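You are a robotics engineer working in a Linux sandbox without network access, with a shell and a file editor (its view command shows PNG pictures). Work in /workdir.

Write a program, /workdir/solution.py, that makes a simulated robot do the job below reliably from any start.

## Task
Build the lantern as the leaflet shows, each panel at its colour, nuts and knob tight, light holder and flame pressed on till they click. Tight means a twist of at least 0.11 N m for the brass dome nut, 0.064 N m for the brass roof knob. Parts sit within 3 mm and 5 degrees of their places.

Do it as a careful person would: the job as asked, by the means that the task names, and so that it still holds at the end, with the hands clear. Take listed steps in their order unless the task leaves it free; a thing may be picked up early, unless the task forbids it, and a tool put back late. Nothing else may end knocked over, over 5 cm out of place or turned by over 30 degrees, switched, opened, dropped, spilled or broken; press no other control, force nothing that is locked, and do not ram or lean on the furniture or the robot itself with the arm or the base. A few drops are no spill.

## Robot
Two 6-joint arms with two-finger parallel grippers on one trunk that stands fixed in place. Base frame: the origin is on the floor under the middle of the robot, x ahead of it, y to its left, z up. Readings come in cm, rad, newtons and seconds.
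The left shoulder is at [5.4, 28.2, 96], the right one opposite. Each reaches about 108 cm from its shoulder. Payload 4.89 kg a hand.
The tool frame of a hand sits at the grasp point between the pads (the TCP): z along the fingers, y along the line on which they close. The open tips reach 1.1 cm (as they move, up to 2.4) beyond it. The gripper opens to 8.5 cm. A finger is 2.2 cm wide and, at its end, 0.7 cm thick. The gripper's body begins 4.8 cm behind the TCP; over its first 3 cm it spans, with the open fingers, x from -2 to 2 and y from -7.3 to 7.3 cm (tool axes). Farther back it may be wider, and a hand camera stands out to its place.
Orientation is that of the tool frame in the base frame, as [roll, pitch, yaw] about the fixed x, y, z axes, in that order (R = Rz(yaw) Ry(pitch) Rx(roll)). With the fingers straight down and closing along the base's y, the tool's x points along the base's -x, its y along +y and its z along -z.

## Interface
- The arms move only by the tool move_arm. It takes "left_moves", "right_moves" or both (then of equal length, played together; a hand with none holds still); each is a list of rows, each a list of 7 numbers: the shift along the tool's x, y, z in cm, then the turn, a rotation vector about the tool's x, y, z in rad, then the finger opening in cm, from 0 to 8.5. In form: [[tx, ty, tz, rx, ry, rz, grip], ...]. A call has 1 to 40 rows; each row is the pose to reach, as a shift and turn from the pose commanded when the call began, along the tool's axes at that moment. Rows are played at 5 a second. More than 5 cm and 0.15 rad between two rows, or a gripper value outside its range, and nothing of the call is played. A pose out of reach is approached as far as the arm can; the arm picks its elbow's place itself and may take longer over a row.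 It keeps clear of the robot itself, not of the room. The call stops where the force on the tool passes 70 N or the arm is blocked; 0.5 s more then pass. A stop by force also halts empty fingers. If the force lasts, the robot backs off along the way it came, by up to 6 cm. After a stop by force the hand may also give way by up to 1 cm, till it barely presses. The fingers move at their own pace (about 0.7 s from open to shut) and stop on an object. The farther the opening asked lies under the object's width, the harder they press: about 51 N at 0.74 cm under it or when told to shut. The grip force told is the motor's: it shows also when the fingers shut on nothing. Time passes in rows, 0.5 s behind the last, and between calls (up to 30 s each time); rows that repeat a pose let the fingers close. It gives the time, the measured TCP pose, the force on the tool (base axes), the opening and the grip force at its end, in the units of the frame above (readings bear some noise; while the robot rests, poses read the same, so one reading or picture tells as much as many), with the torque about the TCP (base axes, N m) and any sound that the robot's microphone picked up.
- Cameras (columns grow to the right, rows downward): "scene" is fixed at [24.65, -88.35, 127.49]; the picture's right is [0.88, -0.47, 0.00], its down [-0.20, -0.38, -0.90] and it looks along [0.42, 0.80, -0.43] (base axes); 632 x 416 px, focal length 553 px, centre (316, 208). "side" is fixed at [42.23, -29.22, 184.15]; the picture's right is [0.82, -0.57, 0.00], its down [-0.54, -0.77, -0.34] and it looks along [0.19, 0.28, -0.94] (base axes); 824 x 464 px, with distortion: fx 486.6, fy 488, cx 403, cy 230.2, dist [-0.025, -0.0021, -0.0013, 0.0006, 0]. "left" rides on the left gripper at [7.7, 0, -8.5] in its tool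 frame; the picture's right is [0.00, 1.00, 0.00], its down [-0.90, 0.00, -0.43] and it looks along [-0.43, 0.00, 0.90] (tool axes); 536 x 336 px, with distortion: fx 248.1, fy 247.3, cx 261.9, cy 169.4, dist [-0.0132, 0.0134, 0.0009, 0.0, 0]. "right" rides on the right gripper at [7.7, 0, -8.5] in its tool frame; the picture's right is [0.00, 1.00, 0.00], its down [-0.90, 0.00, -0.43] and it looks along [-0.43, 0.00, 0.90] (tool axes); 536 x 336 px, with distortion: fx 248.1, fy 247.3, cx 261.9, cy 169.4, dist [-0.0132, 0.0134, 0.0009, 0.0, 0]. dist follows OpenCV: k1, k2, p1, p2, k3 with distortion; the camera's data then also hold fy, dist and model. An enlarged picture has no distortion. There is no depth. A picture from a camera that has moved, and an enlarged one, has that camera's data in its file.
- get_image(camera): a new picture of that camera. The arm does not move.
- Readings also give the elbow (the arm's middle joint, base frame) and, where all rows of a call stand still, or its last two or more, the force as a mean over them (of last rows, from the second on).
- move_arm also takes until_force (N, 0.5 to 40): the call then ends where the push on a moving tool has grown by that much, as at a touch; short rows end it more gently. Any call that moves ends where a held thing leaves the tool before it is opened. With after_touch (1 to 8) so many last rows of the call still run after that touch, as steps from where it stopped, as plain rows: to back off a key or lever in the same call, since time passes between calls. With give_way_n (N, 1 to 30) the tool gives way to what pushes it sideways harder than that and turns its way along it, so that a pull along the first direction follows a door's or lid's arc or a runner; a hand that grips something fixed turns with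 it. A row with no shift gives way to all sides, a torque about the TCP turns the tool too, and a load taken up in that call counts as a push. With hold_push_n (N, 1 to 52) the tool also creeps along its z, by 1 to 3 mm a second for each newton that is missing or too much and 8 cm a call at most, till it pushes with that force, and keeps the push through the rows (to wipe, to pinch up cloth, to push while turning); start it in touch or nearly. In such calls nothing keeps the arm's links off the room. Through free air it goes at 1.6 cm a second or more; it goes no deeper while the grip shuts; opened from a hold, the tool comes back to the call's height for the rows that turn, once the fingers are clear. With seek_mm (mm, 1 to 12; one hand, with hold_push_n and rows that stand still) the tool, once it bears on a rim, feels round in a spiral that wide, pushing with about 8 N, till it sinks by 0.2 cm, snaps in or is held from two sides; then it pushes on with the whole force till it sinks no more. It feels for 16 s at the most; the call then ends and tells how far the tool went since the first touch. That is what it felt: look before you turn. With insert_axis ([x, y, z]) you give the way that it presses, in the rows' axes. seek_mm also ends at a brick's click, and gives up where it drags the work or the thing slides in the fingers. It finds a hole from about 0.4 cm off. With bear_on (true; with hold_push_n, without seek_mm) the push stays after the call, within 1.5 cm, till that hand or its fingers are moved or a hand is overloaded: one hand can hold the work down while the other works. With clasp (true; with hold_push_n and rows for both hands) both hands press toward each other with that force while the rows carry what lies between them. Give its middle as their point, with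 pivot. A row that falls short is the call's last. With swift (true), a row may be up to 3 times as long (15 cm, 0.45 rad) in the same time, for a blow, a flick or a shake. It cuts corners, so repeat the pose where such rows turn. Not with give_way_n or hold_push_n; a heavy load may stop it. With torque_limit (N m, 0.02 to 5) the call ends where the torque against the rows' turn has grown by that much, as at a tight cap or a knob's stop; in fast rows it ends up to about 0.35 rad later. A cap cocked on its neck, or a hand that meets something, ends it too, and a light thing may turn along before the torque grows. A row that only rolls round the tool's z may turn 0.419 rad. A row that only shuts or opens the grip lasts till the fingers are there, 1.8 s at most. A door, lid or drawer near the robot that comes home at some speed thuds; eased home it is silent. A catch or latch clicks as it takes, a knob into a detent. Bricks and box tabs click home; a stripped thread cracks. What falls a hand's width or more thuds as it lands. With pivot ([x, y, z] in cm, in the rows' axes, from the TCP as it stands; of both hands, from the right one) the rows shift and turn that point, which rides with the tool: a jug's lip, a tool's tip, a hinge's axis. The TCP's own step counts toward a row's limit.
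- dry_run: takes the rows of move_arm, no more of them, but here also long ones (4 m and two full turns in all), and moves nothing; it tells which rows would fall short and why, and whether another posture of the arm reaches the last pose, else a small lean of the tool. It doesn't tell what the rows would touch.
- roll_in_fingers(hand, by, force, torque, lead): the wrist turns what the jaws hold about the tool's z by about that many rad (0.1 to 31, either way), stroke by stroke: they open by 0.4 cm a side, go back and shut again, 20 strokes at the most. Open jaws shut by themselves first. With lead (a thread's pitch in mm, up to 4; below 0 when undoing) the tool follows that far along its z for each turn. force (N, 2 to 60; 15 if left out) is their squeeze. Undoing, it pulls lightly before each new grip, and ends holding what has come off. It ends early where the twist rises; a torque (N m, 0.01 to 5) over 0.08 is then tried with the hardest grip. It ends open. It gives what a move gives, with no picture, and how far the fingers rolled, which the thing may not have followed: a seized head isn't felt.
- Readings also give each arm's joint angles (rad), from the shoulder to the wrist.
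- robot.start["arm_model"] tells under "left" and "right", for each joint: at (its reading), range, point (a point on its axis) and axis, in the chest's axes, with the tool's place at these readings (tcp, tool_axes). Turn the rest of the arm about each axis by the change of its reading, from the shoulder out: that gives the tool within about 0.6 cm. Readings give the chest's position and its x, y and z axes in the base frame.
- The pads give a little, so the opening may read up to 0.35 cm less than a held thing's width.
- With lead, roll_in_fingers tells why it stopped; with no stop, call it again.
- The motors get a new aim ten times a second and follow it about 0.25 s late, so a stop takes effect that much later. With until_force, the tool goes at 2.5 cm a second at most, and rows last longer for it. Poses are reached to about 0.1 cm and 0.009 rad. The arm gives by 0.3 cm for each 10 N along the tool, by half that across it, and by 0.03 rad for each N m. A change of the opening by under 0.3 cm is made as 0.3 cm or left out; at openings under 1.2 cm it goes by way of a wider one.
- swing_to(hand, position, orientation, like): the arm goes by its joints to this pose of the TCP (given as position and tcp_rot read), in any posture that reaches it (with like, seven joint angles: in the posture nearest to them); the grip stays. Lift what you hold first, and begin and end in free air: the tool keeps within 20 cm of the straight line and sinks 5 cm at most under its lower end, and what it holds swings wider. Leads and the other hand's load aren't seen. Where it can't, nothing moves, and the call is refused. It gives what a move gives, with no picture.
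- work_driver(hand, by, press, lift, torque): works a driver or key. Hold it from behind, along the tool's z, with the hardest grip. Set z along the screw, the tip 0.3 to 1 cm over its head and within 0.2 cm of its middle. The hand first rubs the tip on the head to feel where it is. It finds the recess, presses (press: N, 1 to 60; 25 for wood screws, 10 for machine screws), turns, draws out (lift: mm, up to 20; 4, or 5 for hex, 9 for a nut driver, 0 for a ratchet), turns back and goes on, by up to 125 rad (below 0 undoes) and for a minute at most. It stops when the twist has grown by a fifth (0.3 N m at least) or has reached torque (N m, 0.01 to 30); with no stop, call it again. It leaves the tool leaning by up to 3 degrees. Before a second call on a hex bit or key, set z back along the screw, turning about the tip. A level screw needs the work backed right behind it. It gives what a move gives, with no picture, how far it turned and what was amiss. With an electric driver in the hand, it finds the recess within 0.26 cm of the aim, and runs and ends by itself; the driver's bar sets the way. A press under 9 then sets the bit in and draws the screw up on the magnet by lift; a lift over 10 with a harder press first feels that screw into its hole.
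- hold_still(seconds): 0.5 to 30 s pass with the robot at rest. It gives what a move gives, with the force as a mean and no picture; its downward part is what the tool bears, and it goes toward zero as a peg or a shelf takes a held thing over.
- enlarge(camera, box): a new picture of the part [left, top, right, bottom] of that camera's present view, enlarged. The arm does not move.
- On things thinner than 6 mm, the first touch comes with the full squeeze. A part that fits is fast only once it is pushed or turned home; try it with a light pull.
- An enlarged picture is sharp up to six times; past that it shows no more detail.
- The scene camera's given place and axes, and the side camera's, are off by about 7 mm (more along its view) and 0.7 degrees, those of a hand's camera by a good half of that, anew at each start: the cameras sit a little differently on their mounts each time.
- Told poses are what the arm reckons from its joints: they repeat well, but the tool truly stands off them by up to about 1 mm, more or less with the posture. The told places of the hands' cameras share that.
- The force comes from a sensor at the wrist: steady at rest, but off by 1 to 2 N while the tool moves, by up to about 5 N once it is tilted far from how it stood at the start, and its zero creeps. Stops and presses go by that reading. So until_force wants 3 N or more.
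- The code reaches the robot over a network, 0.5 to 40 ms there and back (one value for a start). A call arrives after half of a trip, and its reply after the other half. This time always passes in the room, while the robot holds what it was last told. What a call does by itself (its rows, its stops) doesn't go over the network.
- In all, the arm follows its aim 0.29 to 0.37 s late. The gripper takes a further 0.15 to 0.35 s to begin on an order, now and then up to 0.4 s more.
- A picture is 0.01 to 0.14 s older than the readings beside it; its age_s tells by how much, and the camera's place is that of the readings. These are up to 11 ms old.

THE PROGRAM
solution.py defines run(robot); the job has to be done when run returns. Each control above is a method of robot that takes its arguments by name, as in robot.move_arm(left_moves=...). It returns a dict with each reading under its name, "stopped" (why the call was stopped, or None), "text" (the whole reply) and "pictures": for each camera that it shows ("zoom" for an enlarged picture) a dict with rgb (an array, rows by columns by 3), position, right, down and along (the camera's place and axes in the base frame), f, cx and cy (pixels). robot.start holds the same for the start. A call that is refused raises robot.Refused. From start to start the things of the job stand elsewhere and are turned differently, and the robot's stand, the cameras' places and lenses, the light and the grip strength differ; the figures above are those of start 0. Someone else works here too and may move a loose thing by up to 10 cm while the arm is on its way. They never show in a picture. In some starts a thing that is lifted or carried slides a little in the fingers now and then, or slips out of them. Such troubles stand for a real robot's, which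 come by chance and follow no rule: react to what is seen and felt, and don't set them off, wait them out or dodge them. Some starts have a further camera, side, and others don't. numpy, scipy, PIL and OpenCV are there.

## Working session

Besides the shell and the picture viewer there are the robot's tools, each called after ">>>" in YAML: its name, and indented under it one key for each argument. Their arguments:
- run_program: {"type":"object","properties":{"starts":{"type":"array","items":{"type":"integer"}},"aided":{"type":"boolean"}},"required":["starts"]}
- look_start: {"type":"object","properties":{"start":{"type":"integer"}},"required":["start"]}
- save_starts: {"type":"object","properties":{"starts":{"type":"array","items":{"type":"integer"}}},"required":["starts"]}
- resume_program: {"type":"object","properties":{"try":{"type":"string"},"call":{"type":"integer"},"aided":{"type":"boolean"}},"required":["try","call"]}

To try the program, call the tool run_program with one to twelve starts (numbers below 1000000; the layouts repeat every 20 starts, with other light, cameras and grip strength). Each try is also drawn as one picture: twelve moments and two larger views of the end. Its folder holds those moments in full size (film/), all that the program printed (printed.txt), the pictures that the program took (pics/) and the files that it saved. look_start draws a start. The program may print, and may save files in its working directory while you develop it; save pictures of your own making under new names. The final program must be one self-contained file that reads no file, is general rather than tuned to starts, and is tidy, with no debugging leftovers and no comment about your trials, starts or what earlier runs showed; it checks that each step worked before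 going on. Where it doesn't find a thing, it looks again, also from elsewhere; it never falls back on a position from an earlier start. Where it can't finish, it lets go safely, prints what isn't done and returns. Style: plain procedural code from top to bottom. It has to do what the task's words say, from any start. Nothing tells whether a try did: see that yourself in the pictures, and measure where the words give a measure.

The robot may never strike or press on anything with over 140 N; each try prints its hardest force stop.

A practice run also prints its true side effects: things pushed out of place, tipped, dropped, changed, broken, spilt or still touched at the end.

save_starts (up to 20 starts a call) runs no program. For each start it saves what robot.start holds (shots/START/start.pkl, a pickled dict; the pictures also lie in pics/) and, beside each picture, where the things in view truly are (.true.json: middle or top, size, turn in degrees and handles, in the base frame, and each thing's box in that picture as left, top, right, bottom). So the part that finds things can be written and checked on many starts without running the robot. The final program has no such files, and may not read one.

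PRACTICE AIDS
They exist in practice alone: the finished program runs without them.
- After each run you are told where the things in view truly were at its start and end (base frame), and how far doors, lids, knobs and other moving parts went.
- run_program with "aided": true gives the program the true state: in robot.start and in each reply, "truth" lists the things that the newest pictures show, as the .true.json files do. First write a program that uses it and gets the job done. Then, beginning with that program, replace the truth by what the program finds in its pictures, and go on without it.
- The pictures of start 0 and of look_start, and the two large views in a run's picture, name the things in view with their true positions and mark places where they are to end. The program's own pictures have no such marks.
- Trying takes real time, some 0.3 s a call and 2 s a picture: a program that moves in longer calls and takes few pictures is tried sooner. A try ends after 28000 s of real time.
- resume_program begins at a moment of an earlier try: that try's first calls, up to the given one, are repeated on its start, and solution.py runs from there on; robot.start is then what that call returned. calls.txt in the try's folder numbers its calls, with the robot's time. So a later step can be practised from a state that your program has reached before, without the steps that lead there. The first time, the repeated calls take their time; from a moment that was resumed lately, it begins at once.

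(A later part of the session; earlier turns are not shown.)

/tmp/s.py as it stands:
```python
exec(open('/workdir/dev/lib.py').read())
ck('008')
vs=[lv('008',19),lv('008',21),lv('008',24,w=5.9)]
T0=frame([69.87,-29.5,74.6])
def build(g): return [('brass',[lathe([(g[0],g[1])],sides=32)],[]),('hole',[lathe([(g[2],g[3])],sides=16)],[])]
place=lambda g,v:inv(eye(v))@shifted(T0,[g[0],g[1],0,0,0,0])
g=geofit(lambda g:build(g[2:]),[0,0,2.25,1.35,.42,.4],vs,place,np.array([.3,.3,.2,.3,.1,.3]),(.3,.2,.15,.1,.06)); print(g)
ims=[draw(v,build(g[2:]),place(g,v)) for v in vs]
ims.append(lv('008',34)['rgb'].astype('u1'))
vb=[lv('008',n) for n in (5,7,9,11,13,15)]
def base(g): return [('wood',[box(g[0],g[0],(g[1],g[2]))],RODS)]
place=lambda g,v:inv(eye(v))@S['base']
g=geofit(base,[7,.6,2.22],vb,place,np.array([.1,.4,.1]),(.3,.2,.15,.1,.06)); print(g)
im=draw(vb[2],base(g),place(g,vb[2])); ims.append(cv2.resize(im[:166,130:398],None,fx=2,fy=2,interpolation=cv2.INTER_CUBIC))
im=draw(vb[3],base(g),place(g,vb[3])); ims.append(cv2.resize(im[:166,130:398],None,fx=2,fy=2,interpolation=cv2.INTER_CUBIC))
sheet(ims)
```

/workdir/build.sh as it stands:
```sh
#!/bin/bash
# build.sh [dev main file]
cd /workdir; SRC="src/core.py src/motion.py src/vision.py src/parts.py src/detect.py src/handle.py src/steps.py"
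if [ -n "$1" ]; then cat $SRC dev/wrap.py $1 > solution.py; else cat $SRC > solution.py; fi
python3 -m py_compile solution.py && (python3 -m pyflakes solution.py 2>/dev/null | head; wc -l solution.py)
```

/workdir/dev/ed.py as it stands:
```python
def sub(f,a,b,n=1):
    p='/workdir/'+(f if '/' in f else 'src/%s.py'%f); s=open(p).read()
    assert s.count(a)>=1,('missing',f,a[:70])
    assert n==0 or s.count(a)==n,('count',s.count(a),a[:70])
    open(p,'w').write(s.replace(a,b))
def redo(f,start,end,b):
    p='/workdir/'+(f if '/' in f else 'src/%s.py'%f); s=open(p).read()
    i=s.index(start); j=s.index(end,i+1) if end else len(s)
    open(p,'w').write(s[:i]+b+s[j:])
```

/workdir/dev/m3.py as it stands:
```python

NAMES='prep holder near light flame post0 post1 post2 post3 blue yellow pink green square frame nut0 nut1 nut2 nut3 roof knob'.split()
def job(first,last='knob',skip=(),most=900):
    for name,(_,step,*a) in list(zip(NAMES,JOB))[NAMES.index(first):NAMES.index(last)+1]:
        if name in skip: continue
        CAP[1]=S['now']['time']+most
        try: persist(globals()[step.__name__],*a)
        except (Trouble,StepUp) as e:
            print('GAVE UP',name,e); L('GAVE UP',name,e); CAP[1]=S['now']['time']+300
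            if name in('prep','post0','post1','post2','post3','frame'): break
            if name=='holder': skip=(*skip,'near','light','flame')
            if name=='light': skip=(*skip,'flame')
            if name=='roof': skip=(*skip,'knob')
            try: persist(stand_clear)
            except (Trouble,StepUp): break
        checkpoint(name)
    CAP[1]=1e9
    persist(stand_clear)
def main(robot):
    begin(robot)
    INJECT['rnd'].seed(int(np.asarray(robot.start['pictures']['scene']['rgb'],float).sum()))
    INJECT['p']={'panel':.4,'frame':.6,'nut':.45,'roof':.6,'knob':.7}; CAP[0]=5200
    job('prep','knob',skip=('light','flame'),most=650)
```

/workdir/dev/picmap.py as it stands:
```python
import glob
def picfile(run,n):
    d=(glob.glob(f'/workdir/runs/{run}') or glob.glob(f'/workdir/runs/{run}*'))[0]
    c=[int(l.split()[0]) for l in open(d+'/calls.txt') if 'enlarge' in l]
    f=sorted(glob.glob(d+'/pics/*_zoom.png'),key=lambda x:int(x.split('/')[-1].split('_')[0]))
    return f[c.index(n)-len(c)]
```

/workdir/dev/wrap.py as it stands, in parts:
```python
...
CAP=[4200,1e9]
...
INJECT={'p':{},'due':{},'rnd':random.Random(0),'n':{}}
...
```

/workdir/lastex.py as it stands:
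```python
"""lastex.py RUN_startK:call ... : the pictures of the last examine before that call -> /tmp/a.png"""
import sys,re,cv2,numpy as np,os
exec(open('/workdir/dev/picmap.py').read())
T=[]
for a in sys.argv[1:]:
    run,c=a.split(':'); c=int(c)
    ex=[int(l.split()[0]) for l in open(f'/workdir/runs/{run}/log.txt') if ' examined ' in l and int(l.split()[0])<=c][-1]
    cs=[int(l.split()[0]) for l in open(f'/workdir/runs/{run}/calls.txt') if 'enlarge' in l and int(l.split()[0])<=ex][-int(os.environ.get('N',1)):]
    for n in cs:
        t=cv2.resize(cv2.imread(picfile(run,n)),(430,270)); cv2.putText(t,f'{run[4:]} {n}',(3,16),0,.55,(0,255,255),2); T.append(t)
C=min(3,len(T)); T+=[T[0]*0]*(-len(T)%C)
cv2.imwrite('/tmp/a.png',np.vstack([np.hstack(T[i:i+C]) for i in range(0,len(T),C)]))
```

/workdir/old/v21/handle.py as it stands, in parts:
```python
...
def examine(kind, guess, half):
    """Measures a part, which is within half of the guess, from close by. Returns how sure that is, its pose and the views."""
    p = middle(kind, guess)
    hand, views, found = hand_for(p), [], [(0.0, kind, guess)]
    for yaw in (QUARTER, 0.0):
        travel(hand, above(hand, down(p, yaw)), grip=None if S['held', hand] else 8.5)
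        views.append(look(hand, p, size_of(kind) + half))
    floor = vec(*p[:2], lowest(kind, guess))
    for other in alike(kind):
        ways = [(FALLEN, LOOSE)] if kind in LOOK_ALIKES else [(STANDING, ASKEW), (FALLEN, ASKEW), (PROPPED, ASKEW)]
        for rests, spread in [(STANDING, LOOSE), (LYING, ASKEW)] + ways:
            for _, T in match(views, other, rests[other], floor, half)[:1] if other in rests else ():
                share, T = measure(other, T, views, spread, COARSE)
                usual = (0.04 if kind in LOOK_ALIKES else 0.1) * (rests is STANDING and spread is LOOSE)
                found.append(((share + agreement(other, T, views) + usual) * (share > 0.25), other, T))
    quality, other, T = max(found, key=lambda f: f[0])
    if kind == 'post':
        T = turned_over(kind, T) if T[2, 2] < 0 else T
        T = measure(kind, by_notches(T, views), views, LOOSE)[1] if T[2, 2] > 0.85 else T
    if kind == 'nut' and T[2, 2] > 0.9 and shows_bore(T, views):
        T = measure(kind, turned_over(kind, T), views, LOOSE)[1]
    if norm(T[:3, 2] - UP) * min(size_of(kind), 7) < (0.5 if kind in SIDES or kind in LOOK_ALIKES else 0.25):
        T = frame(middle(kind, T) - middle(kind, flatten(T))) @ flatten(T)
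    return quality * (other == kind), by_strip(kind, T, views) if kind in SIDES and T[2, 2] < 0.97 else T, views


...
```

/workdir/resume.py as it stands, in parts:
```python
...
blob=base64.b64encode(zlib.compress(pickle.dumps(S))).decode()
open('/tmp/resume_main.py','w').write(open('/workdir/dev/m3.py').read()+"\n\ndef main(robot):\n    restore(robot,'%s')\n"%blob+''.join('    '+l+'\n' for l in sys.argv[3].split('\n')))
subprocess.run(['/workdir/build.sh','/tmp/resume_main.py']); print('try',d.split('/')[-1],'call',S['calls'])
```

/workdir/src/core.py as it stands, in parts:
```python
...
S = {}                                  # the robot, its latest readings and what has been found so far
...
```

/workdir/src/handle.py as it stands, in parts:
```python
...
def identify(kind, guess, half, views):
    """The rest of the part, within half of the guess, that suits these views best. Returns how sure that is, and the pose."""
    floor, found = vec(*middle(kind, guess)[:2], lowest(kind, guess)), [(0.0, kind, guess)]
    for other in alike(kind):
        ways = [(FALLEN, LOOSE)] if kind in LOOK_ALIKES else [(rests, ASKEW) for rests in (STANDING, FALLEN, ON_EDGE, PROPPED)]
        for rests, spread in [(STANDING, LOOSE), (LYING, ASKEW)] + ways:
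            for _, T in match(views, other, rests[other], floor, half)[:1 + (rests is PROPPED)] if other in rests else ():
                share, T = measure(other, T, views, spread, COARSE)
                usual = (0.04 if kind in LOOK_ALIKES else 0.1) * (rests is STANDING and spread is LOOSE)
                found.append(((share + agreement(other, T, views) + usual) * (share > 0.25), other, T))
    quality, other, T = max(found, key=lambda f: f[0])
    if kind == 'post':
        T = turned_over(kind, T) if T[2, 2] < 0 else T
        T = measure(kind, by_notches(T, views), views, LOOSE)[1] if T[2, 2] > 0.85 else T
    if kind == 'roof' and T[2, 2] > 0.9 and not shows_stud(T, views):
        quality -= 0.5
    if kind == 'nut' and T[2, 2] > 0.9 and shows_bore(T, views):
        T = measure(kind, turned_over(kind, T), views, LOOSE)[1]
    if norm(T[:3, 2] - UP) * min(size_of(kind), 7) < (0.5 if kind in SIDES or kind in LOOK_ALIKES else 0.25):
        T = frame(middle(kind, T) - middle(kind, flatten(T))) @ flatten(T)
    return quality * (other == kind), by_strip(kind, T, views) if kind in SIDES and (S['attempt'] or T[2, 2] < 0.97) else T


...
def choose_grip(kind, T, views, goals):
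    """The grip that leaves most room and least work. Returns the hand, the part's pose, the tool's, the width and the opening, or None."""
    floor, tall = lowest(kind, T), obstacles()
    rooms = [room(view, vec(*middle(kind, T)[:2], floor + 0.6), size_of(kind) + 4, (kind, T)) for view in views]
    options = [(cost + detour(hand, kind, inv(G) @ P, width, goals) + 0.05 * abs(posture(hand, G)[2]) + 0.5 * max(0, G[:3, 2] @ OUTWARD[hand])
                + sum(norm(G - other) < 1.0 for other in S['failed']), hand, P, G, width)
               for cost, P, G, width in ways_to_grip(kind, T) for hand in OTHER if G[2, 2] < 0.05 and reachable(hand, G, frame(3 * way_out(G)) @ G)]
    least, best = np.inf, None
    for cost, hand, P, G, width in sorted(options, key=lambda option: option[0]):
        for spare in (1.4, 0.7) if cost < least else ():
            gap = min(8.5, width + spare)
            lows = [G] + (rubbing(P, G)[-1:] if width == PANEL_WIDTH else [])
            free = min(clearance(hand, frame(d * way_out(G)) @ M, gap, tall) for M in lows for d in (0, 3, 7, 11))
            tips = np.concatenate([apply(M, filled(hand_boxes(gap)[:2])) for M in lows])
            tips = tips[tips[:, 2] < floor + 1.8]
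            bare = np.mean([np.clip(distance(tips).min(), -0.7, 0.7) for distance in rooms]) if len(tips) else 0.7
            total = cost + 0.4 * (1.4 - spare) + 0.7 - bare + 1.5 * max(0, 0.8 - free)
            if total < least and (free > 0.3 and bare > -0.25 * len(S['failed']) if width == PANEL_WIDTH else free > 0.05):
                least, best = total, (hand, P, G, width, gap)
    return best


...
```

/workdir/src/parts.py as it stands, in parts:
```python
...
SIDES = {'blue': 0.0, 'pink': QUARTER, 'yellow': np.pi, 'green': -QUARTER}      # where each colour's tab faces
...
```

View /tmp/a.png

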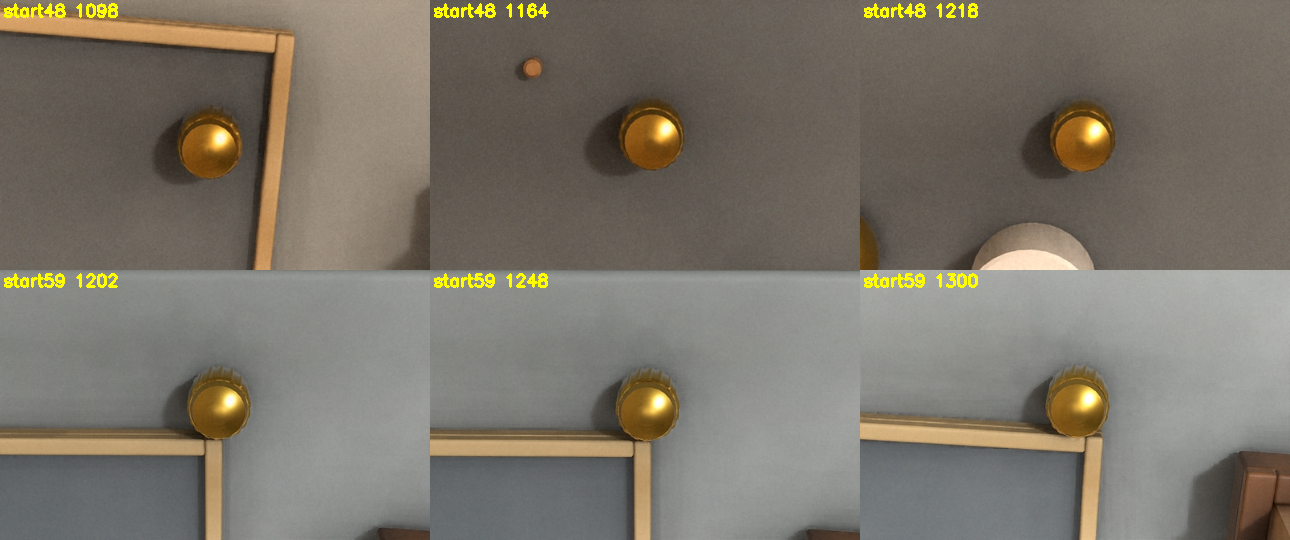

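```bash
cd /workdir && python3 lg.py 023_start52 500 800 | grep -E "meas #[0-9]+ post|-> hover|hand_over|meeting|!! (seat|enter)|pink n. sh (0\.[7-9]|1)|grip|put_" | cut -c1-170 | head -48; grep -E "^ *(559|56[0-6]|63[0-9]) " runs/023_start52/res.txt | cut -c1-150
```

```text
 500 931.2 put_panel pink
 507 938.7 meas #215 post n2 sh 0.54 [72.11 -11. 75.85] yaw -3.2 tilt 0.1 TRUE [72.1, -11.0] z75.8 y-93.0 t0
 507 938.7 meas #216 post n2 sh 0.61 [82.06 -11.8 75.83] yaw -96.2 tilt 0.1 TRUE [82.1, -11.8] z75.8 y174.0 t0
 517 954.7 meas #217 post n2 sh 0.60 [72.07 -10.88 75.84] yaw -2.4 tilt 0.1 TRUE [72.1, -11.0] z75.8 y-93.0 t0
 517 954.7 meas #218 post n2 sh 0.54 [82.16 -11.68 75.85] yaw -95.2 tilt 0.1 TRUE [82.1, -11.8] z75.8 y174.0 t0
 523 966.2 meas #219 pink n2 sh 0.77 [71.1 24.03 74.81] yaw 171.7 tilt 2.4 TRUE [71.7, 24.0] z74.6 y-98.0 t0 ag 0.79
 523 966.2 meas #220 pink n2 sh 0.76 [71.06 23.99 74.8] yaw 171.6 tilt 2.7 TRUE [71.7, 24.0] z74.6 y-98.0 t0 ag 0.78
 523 966.2 grip left [71.92 28.11 84.3] z [-0.13 -0.85 -0.5] x [-0.07 -0.5 0.86] w 0.3 1.7
 533 986.9 hand_over left False
 533 986.9 meeting [74.5 -4.74 94.02] takes [-0.4 0.4 -0.83] gives [0.46 -0.82 -0.35] tips [0. -1.2 8.01] views 1
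 543 1013.7 meas #227 pink n2 sh 0.82 [69.38 1.83 87.85] yaw 31.5 tilt 50.0 TRUE [72.9, -2.6] z85.4 y-67.0 t129
 543 1013.7 meas #228 pink n2 sh 0.78 [69.31 2.07 87.36] yaw 32.1 tilt 50.4 TRUE [72.9, -2.6] z85.4 y-67.0 t129
 543 1013.7 strip hand_over kept up 0.64
 558 1040.5 -> hover [77.55 -11.41 98.45] yaw -4.6 tilt 163.2
 574 1060.9 !! seat the pink does not go down to its place
 574 1060.9 !! put_panel the pink does not go down to its place
 577 1064.9 put_panel pink
 585 1075.3 meas #232 post n2 sh 0.64 [72.09 -11.01 75.79] yaw -2.8 tilt 0.1 TRUE [72.1, -11.0] z75.8 y-93.0 t0
 585 1075.3 meas #233 post n2 sh 0.79 [82.06 -11.85 75.78] yaw -96.3 tilt 0.2 TRUE [82.1, -11.8] z75.8 y174.0 t0
 585 1075.3 hand_over right False
 585 1075.3 meeting [72.94 0.45 95.05] takes [-0. -0.3 -0.96] gives [0.49 0.74 -0.47] tips [-0. -2.01 5.5] views 1
 593 1093.7 meas #234 pink n2 sh 0.97 [74.45 1.49 87.86] yaw 151.0 tilt 44.1 TRUE [71.6, -2.5] z85.4 y69.0 t136
 593 1093.7 meas #235 pink n2 sh 0.99 [74.46 1.49 87.85] yaw 151.0 tilt 44.1 TRUE [71.6, -2.5] z85.4 y69.0 t136
 593 1093.7 strip hand_over FLIPPED up -0.72
 595 1097.6 hand_over right False
 595 1097.6 meeting [66.87 1.42 99.84] takes [-0.55 -0.55 -0.62] gives [0.59 0.8 0.06] tips [0. 1.2 8.01] views 1
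 606 1125.2 meas #238 pink n2 sh 0.90 [60.65 -5.87 96.61] yaw -34.4 tilt 67.9 TRUE [64.0, -1.8] z92.7 y82.0 t69
 606 1125.2 meas #239 pink n2 sh 0.73 [60.5 -6.37 95.9] yaw -34.8 tilt 68.1 TRUE [64.0, -1.8] z92.7 y82.0 t69
 606 1125.2 strip hand_over kept up 0.38
 623 1153.0 meas #242 post n2 sh 0.44 [72. -10.87 75.85] yaw -4.1 tilt 0.0 TRUE [72.1, -11.0] z75.8 y-93.0 t0
 623 1153.0 meas #243 post n2 sh 0.51 [82.01 -11.61 75.82] yaw -96.0 tilt 0.3 TRUE [82.1, -11.8] z75.8 y174.0 t0
 630 1165.2 -> hover [77.41 -11.27 100.97] yaw -4.2 tilt 162.9
 750 1319.8 !! enter the pink does not go in
 750 1319.8 !! put_panel the pink does not go in
 753 1323.4 put_panel pink
 761 1333.0 meas #245 post n2 sh 0.64 [72.02 -10.84 75.85] yaw -2.6 tilt 0.1 TRUE [72.1, -11.0] z75.8 y-93.0 t0
 761 1333.0 meas #246 post n2 sh 0.66 [82.03 -11.61 75.86] yaw -96.0 tilt 0.2 TRUE [82.1, -11.8] z75.8 y174.0 t0
 761 1333.0 hand_over left True
 761 1333.0 meeting [73.04 -3.23 95.35] takes [-0. -0. -1.] gives [0.47 -0.81 -0.36] tips [-0. 2.01 5.5] views 1
 769 1351.7 meas #247 pink n2 sh 0.94 [75.25 -7.37 88.35] yaw -150.4 tilt 58.8 TRUE [72.8, -3.0] z84.6 y-60.0 t59
 769 1351.7 meas #248 pink n2 sh 0.94 [75.26 -7.38 88.35] yaw -150.4 tilt 58.8 TRUE [72.8, -3.0] z84.6 y-60.0 t59
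 769 1351.7 strip hand_over kept up 0.52
 776 1368.7 hand_over right True
 776 1368.7 meeting [71.37 -3.36 98.67] takes [0. 0. -1.] gives [0.47 0.81 -0.36] tips [0. 1.2 8.01] views 1
 786 1390.4 meas #251 pink n2 sh 0.98 [73.12 -0.07 89.] yaw 150.2 tilt 17.4 TRUE [72.3, -1.8] z87.6 y-120.0 t17
 786 1390.4 meas #252 pink n2 sh 0.98 [73.12 -0.07 88.99] yaw 150.2 tilt 17.4 TRUE [72.3, -1.8] z87.6 y-120.0 t17
 786 1390.4 meas #253 pink n2 sh 0.98 [73.13 -0.07 88.99] yaw 150.2 tilt 17.4 TRUE [72.3, -1.8] z87.6 y-120.0 t17
 786 1390.4 meas #254 pink n2 sh 0.80 [72.48 -1.22 88.54] yaw 150.4 tilt 18.2 TRUE [72.3, -1.8] z87.6 y-120.0 t17
 559 r n4  move [0. 0. 0.] err mm [-0.54  0.19 -0.39] rot mrad [ 3. -2. -1.] F [0.3 0.5 0.8] w 0.27 34N 
 560 r n2  move [ 0.03 -0.05  0.  ] err mm [-0.84  0.72 -0.69] rot mrad [ 3. -2. -1.] F [0.4 0.3 0. ] w 0.27 34N 
 561 r n2  move [ 0.03 -0.05  0.  ] err mm [-0.64 -0.26 -0.19] rot mrad [ 3. -2. -1.] F [0.5 0.7 0.8] w 0.27 33N 
 562 r n2  move [-0.02  0.1   0.  ] err mm [-1.03  0.37 -0.29] rot mrad [ 3. -2. -1.] F [0.3 0.3 0.6] w 0.27 33N 
 563 r n2  move [ 0.04 -0.06  0.  ] err mm [-0.63  0.29 -0.59] rot mrad [ 3. -2. -1.] F [-0.3  0.2  0.1] w 0.27 34N 
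 564 r n2  move [-0.04  0.01  0.  ] err mm [-1.13  0.82  0.21] rot mrad [ 3. -2. -1.] F [0.  0.3 0.5] w 0.27 34N 
 565 r n11 move [ 0.   0.  -1.2] err mm [-0.93  0.32 -0.39] rot mrad [ 3. -2. -1.] F [-0.6  0.1  0.7] w 0.27 34N {'until_force': 3.0}
 566 r n22 move [ 0.    0.   -9.62] err mm [-0.73  0.12 90.  ] rot mrad [ 3. -0. -1.] F [0.5 0.5 0.7] w 0.27 34N {'until_force': 8.0}
 630 l n9  move [ 0.   0.  -2.5] err mm [-0.06  0.23 19.73] rot mrad [-2. -3.  1.] F [-1.1 -0.4  1.6] w 0.27 34N {'until_force': 4.0}
 631 l n4  move [0.  0.  0.4] err mm [-0.06  0.13 -0.2 ] rot mrad [-2. -1.  1.] F [-0.9 -0.8 -0.1] w 0.27 34N 
 632 l n11 move [ 0.   0.  -1.2] err mm [-0.36  0.53  8.  ] rot mrad [-2. -3.  1.] F [-0.9 -0.7  0.9] w 0.27 33N {'until_force': 3.0}
 633 l n4  move [0.04 0.03 0.4 ] err mm [ 0.21 -0.53 -0.2 ] rot mrad [-2. -3.  2.] F [-0.8 -0.2  0.1] w 0.27 34N 
 634 l n2  move [-0.05  0.07  0.  ] err mm [ 0.73 -0.05  0.1 ] rot mrad [-2. -3.  2.] F [-0.9 -1.1 -0.7] w 0.27 34N 
 635 l n2  move [-0.05 -0.05  0.  ] err mm [ 0.15  0.14 -0.5 ] rot mrad [-2. -1.  2.] F [-0.6 -0.7 -0.2] w 0.27 34N 
 636 l n2  move [ 0.08 -0.02  0.  ] err mm [0.17 0.04 0.1 ] rot mrad [-2. -3.  3.] F [-0.7  0.3  0.4] w 0.27 33N 
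 637 l n11 move [ 0.   0.  -1.2] err mm [-0.33  0.04  8.  ] rot mrad [-2. -3.  3.] F [-0.8  0.   0.7] w 0.27 34N {'until_force': 3.0}
 638 l n4  move [-0.1  -0.03  0.4 ] err mm [ 0.28 -0.46  0.2 ] rot mrad [-2. -3. -1.] F [-0.8 -0.9 -0.3] w 0.27 33N 
 639 l n2  move [-0.06  0.06  0.  ] err mm [ 0.58  0.5  -0.2 ] rot mrad [-2. -1. -1.] F [-1.1 -1.3 -0.2] w 0.27 34N 
```

```bash
cd /workdir && python3 lg.py 023_start52 518 524 | cut -c1-170; grep -h -A1 -E "strip identify" runs/023_start*/log.txt | grep -B1 -E "examined.*tilt (1[5-8][0-9]|[0-9]|[12][0-9])\.[0-9]$" | grep -v "^--" | paste - - | awk '{print $1,$5,$7,$11,$13,$NF}' | sort | uniq -c | sort -k6 -n -r | head -40; N=2 python3 lastex.py 023_start52:523
```

```text
 523 966.2 meas #219 pink n2 sh 0.77 [71.1 24.03 74.81] yaw 171.7 tilt 2.4 TRUE [71.7, 24.0] z74.6 y-98.0 t0 ag 0.79
 523 966.2 meas #220 pink n2 sh 0.76 [71.06 23.99 74.8] yaw 171.6 tilt 2.7 TRUE [71.7, 24.0] z74.6 y-98.0 t0 ag 0.78
 523 966.2 meas #221 pink n2 sh 0.27 [72. 18.14 75.75] yaw -162.6 tilt 98.4 TRUE [71.7, 24.0] z74.6 y-98.0 t0 ag 0.30
 523 966.2 meas #222 pink n2 sh 0.56 [70.46 19.14 78.82] yaw 171.6 tilt 89.2 TRUE [71.7, 24.0] z74.6 y-98.0 t0 ag 0.50
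 523 966.2 meas #223 pink n2 sh 0.39 [73.65 30.91 79.5] yaw -5.9 tilt 97.4 TRUE [71.7, 24.0] z74.6 y-98.0 t0 ag 0.37
 523 966.2 meas #224 pink n2 sh 0.56 [70.64 24.72 74.43] yaw -4.7 tilt 7.7 TRUE [71.7, 24.0] z74.6 y-98.0 t0 ag 0.58
 523 966.2 strip identify FLIPPED up -1.00
 523 966.2 examined pink q 1.66 [71.34 24.11 87.6] yaw 171.7 tilt 180.0
 523 966.2 take pink
 523 966.2 grip left [71.92 28.11 84.3] z [-0.13 -0.85 -0.5] x [-0.07 -0.5 0.86] w 0.3 1.7
      1 523 FLIPPED -1.00 pink 1.66 180.0
      1 936 kept 1.00 pink 1.64 0.0
      1 462 FLIPPED -1.00 pink 1.52 180.0
      1 587 kept 1.00 green 1.50 0.0
      1 594 kept 1.00 green 1.49 0.0
      1 855 kept 1.00 green 1.45 0.0
      1 433 kept 1.00 yellow 1.28 0.0
      1 588 kept 1.00 green 0.98 0.0
```

View /tmp/a.png

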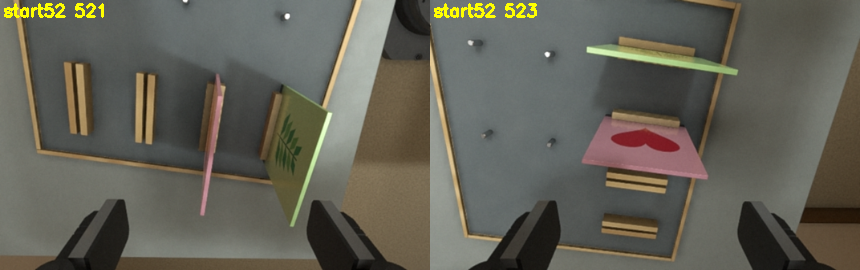

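```bash
cd /workdir && python3 - <<'EOF'
import cv2,numpy as np
exec(open('dev/picmap.py').read())
run='023_start52'
cs=[int(l.split()[0]) for l in open(f'runs/{run}/calls.txt') if 'enlarge' in l and (536<=int(l.split()[0])<=543 or 588<=int(l.split()[0])<=593)]
print(cs)
T=[cv2.resize(cv2.imread(picfile(run,n)),(430,270)) for n in cs]; T+=[T[0]*0]*(-len(T)%2)
cv2.imwrite('/tmp/a.png',np.vstack([np.hstack(T[i:i+2]) for i in range(0,len(T),2)]))
EOF
grep -h "strip hand_over" runs/023_start*/log.txt | awk '{print $5}' | sort | uniq -c
```

```text
[541, 543, 591, 593]
      1 FLIPPED
     14 kept
```

View /tmp/a.png

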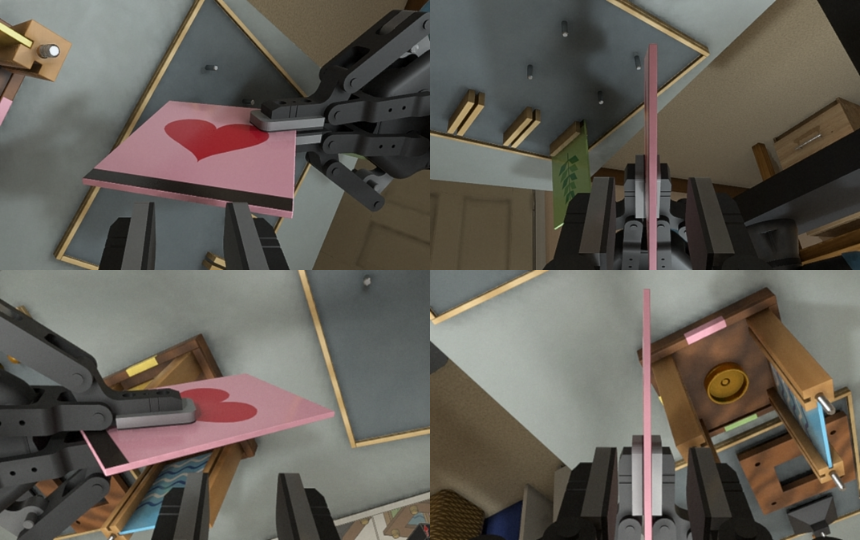

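```bash
cd /workdir && cat > /tmp/e5.py <<'EOF'
exec(open('/workdir/dev/ed.py').read())
sub('handle',"if kind in SIDES and (S['attempt'] or T[2, 2] < 0.97) else T","if kind in SIDES and T[2, 2] < 0.97 else T")
sub('handle',"total = cost + 0.4 * (1.4 - spare) + 0.7 - bare + 1.5 * max(0, 0.8 - free)","total = cost + 0.4 * (1.4 - spare) + 0.7 - bare + 1.5 * max(0, 0.8 - free) + 2.0 * (bare < 0.05 and len(S['failed']) > 0)")
EOF
python3 /tmp/e5.py; sed -n '1,3p;200,203p' runs/023_start52/calls.txt | cut -c1-400; ls runs/023_start52 | grep -v -E "^(f[0-9]|ck_)"; ls runs/023_start52/pics | sed -n '1,6p'; cat runs/023_start52/pics/$(ls runs/023_start52/pics | grep json | sed -n 20p) | head -c 700; nproc; df -h /workdir | tail -1
```

```text
1 2.7 s move_arm
2 4.8 s move_arm
3 4.8 s enlarge
200 368.6 s move_arm
201 370.4 s move_arm
202 370.4 s enlarge
203 370.6 s enlarge
calls.txt
film
film.png
log.txt
pics
printed.txt
res.txt
solution.py
000_left.json
000_left.png
000_right.json
000_right.png
000_scene.json
000_scene.png
{"position": [55.79, 15.71, 118.36], "right": [-0.001, 1.0, -0.0], "down": [0.9029, 0.0009, 0.4299], "along": [0.4299, 0.0005, -0.9029], "f": 243.4, "cx": 264.5, "cy": 167.5, "age_s": 0.019}2
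/dev/vda        252G   14G   68G  17% /
```

```bash
cd /workdir && python3 - <<'EOF'
s=open('dev/m3.py').read()
i=s.index("    INJECT['p']=")
open('dev/m4.py','w').write(s[:i]+"    CAP[0]=6000\n    job('prep','knob',most=1300)\n")
EOF
./build.sh dev/m4.py && timeout 500 python3 -u smoke.py 0.01 4 | grep -v "not run" | cut -c1-200
```

```text
2088 solution.py
calls 1072 cpu 9 real 9
calls 989 cpu 17 real 8
calls 949 cpu 24 real 7
calls 921 cpu 31 real 7
```

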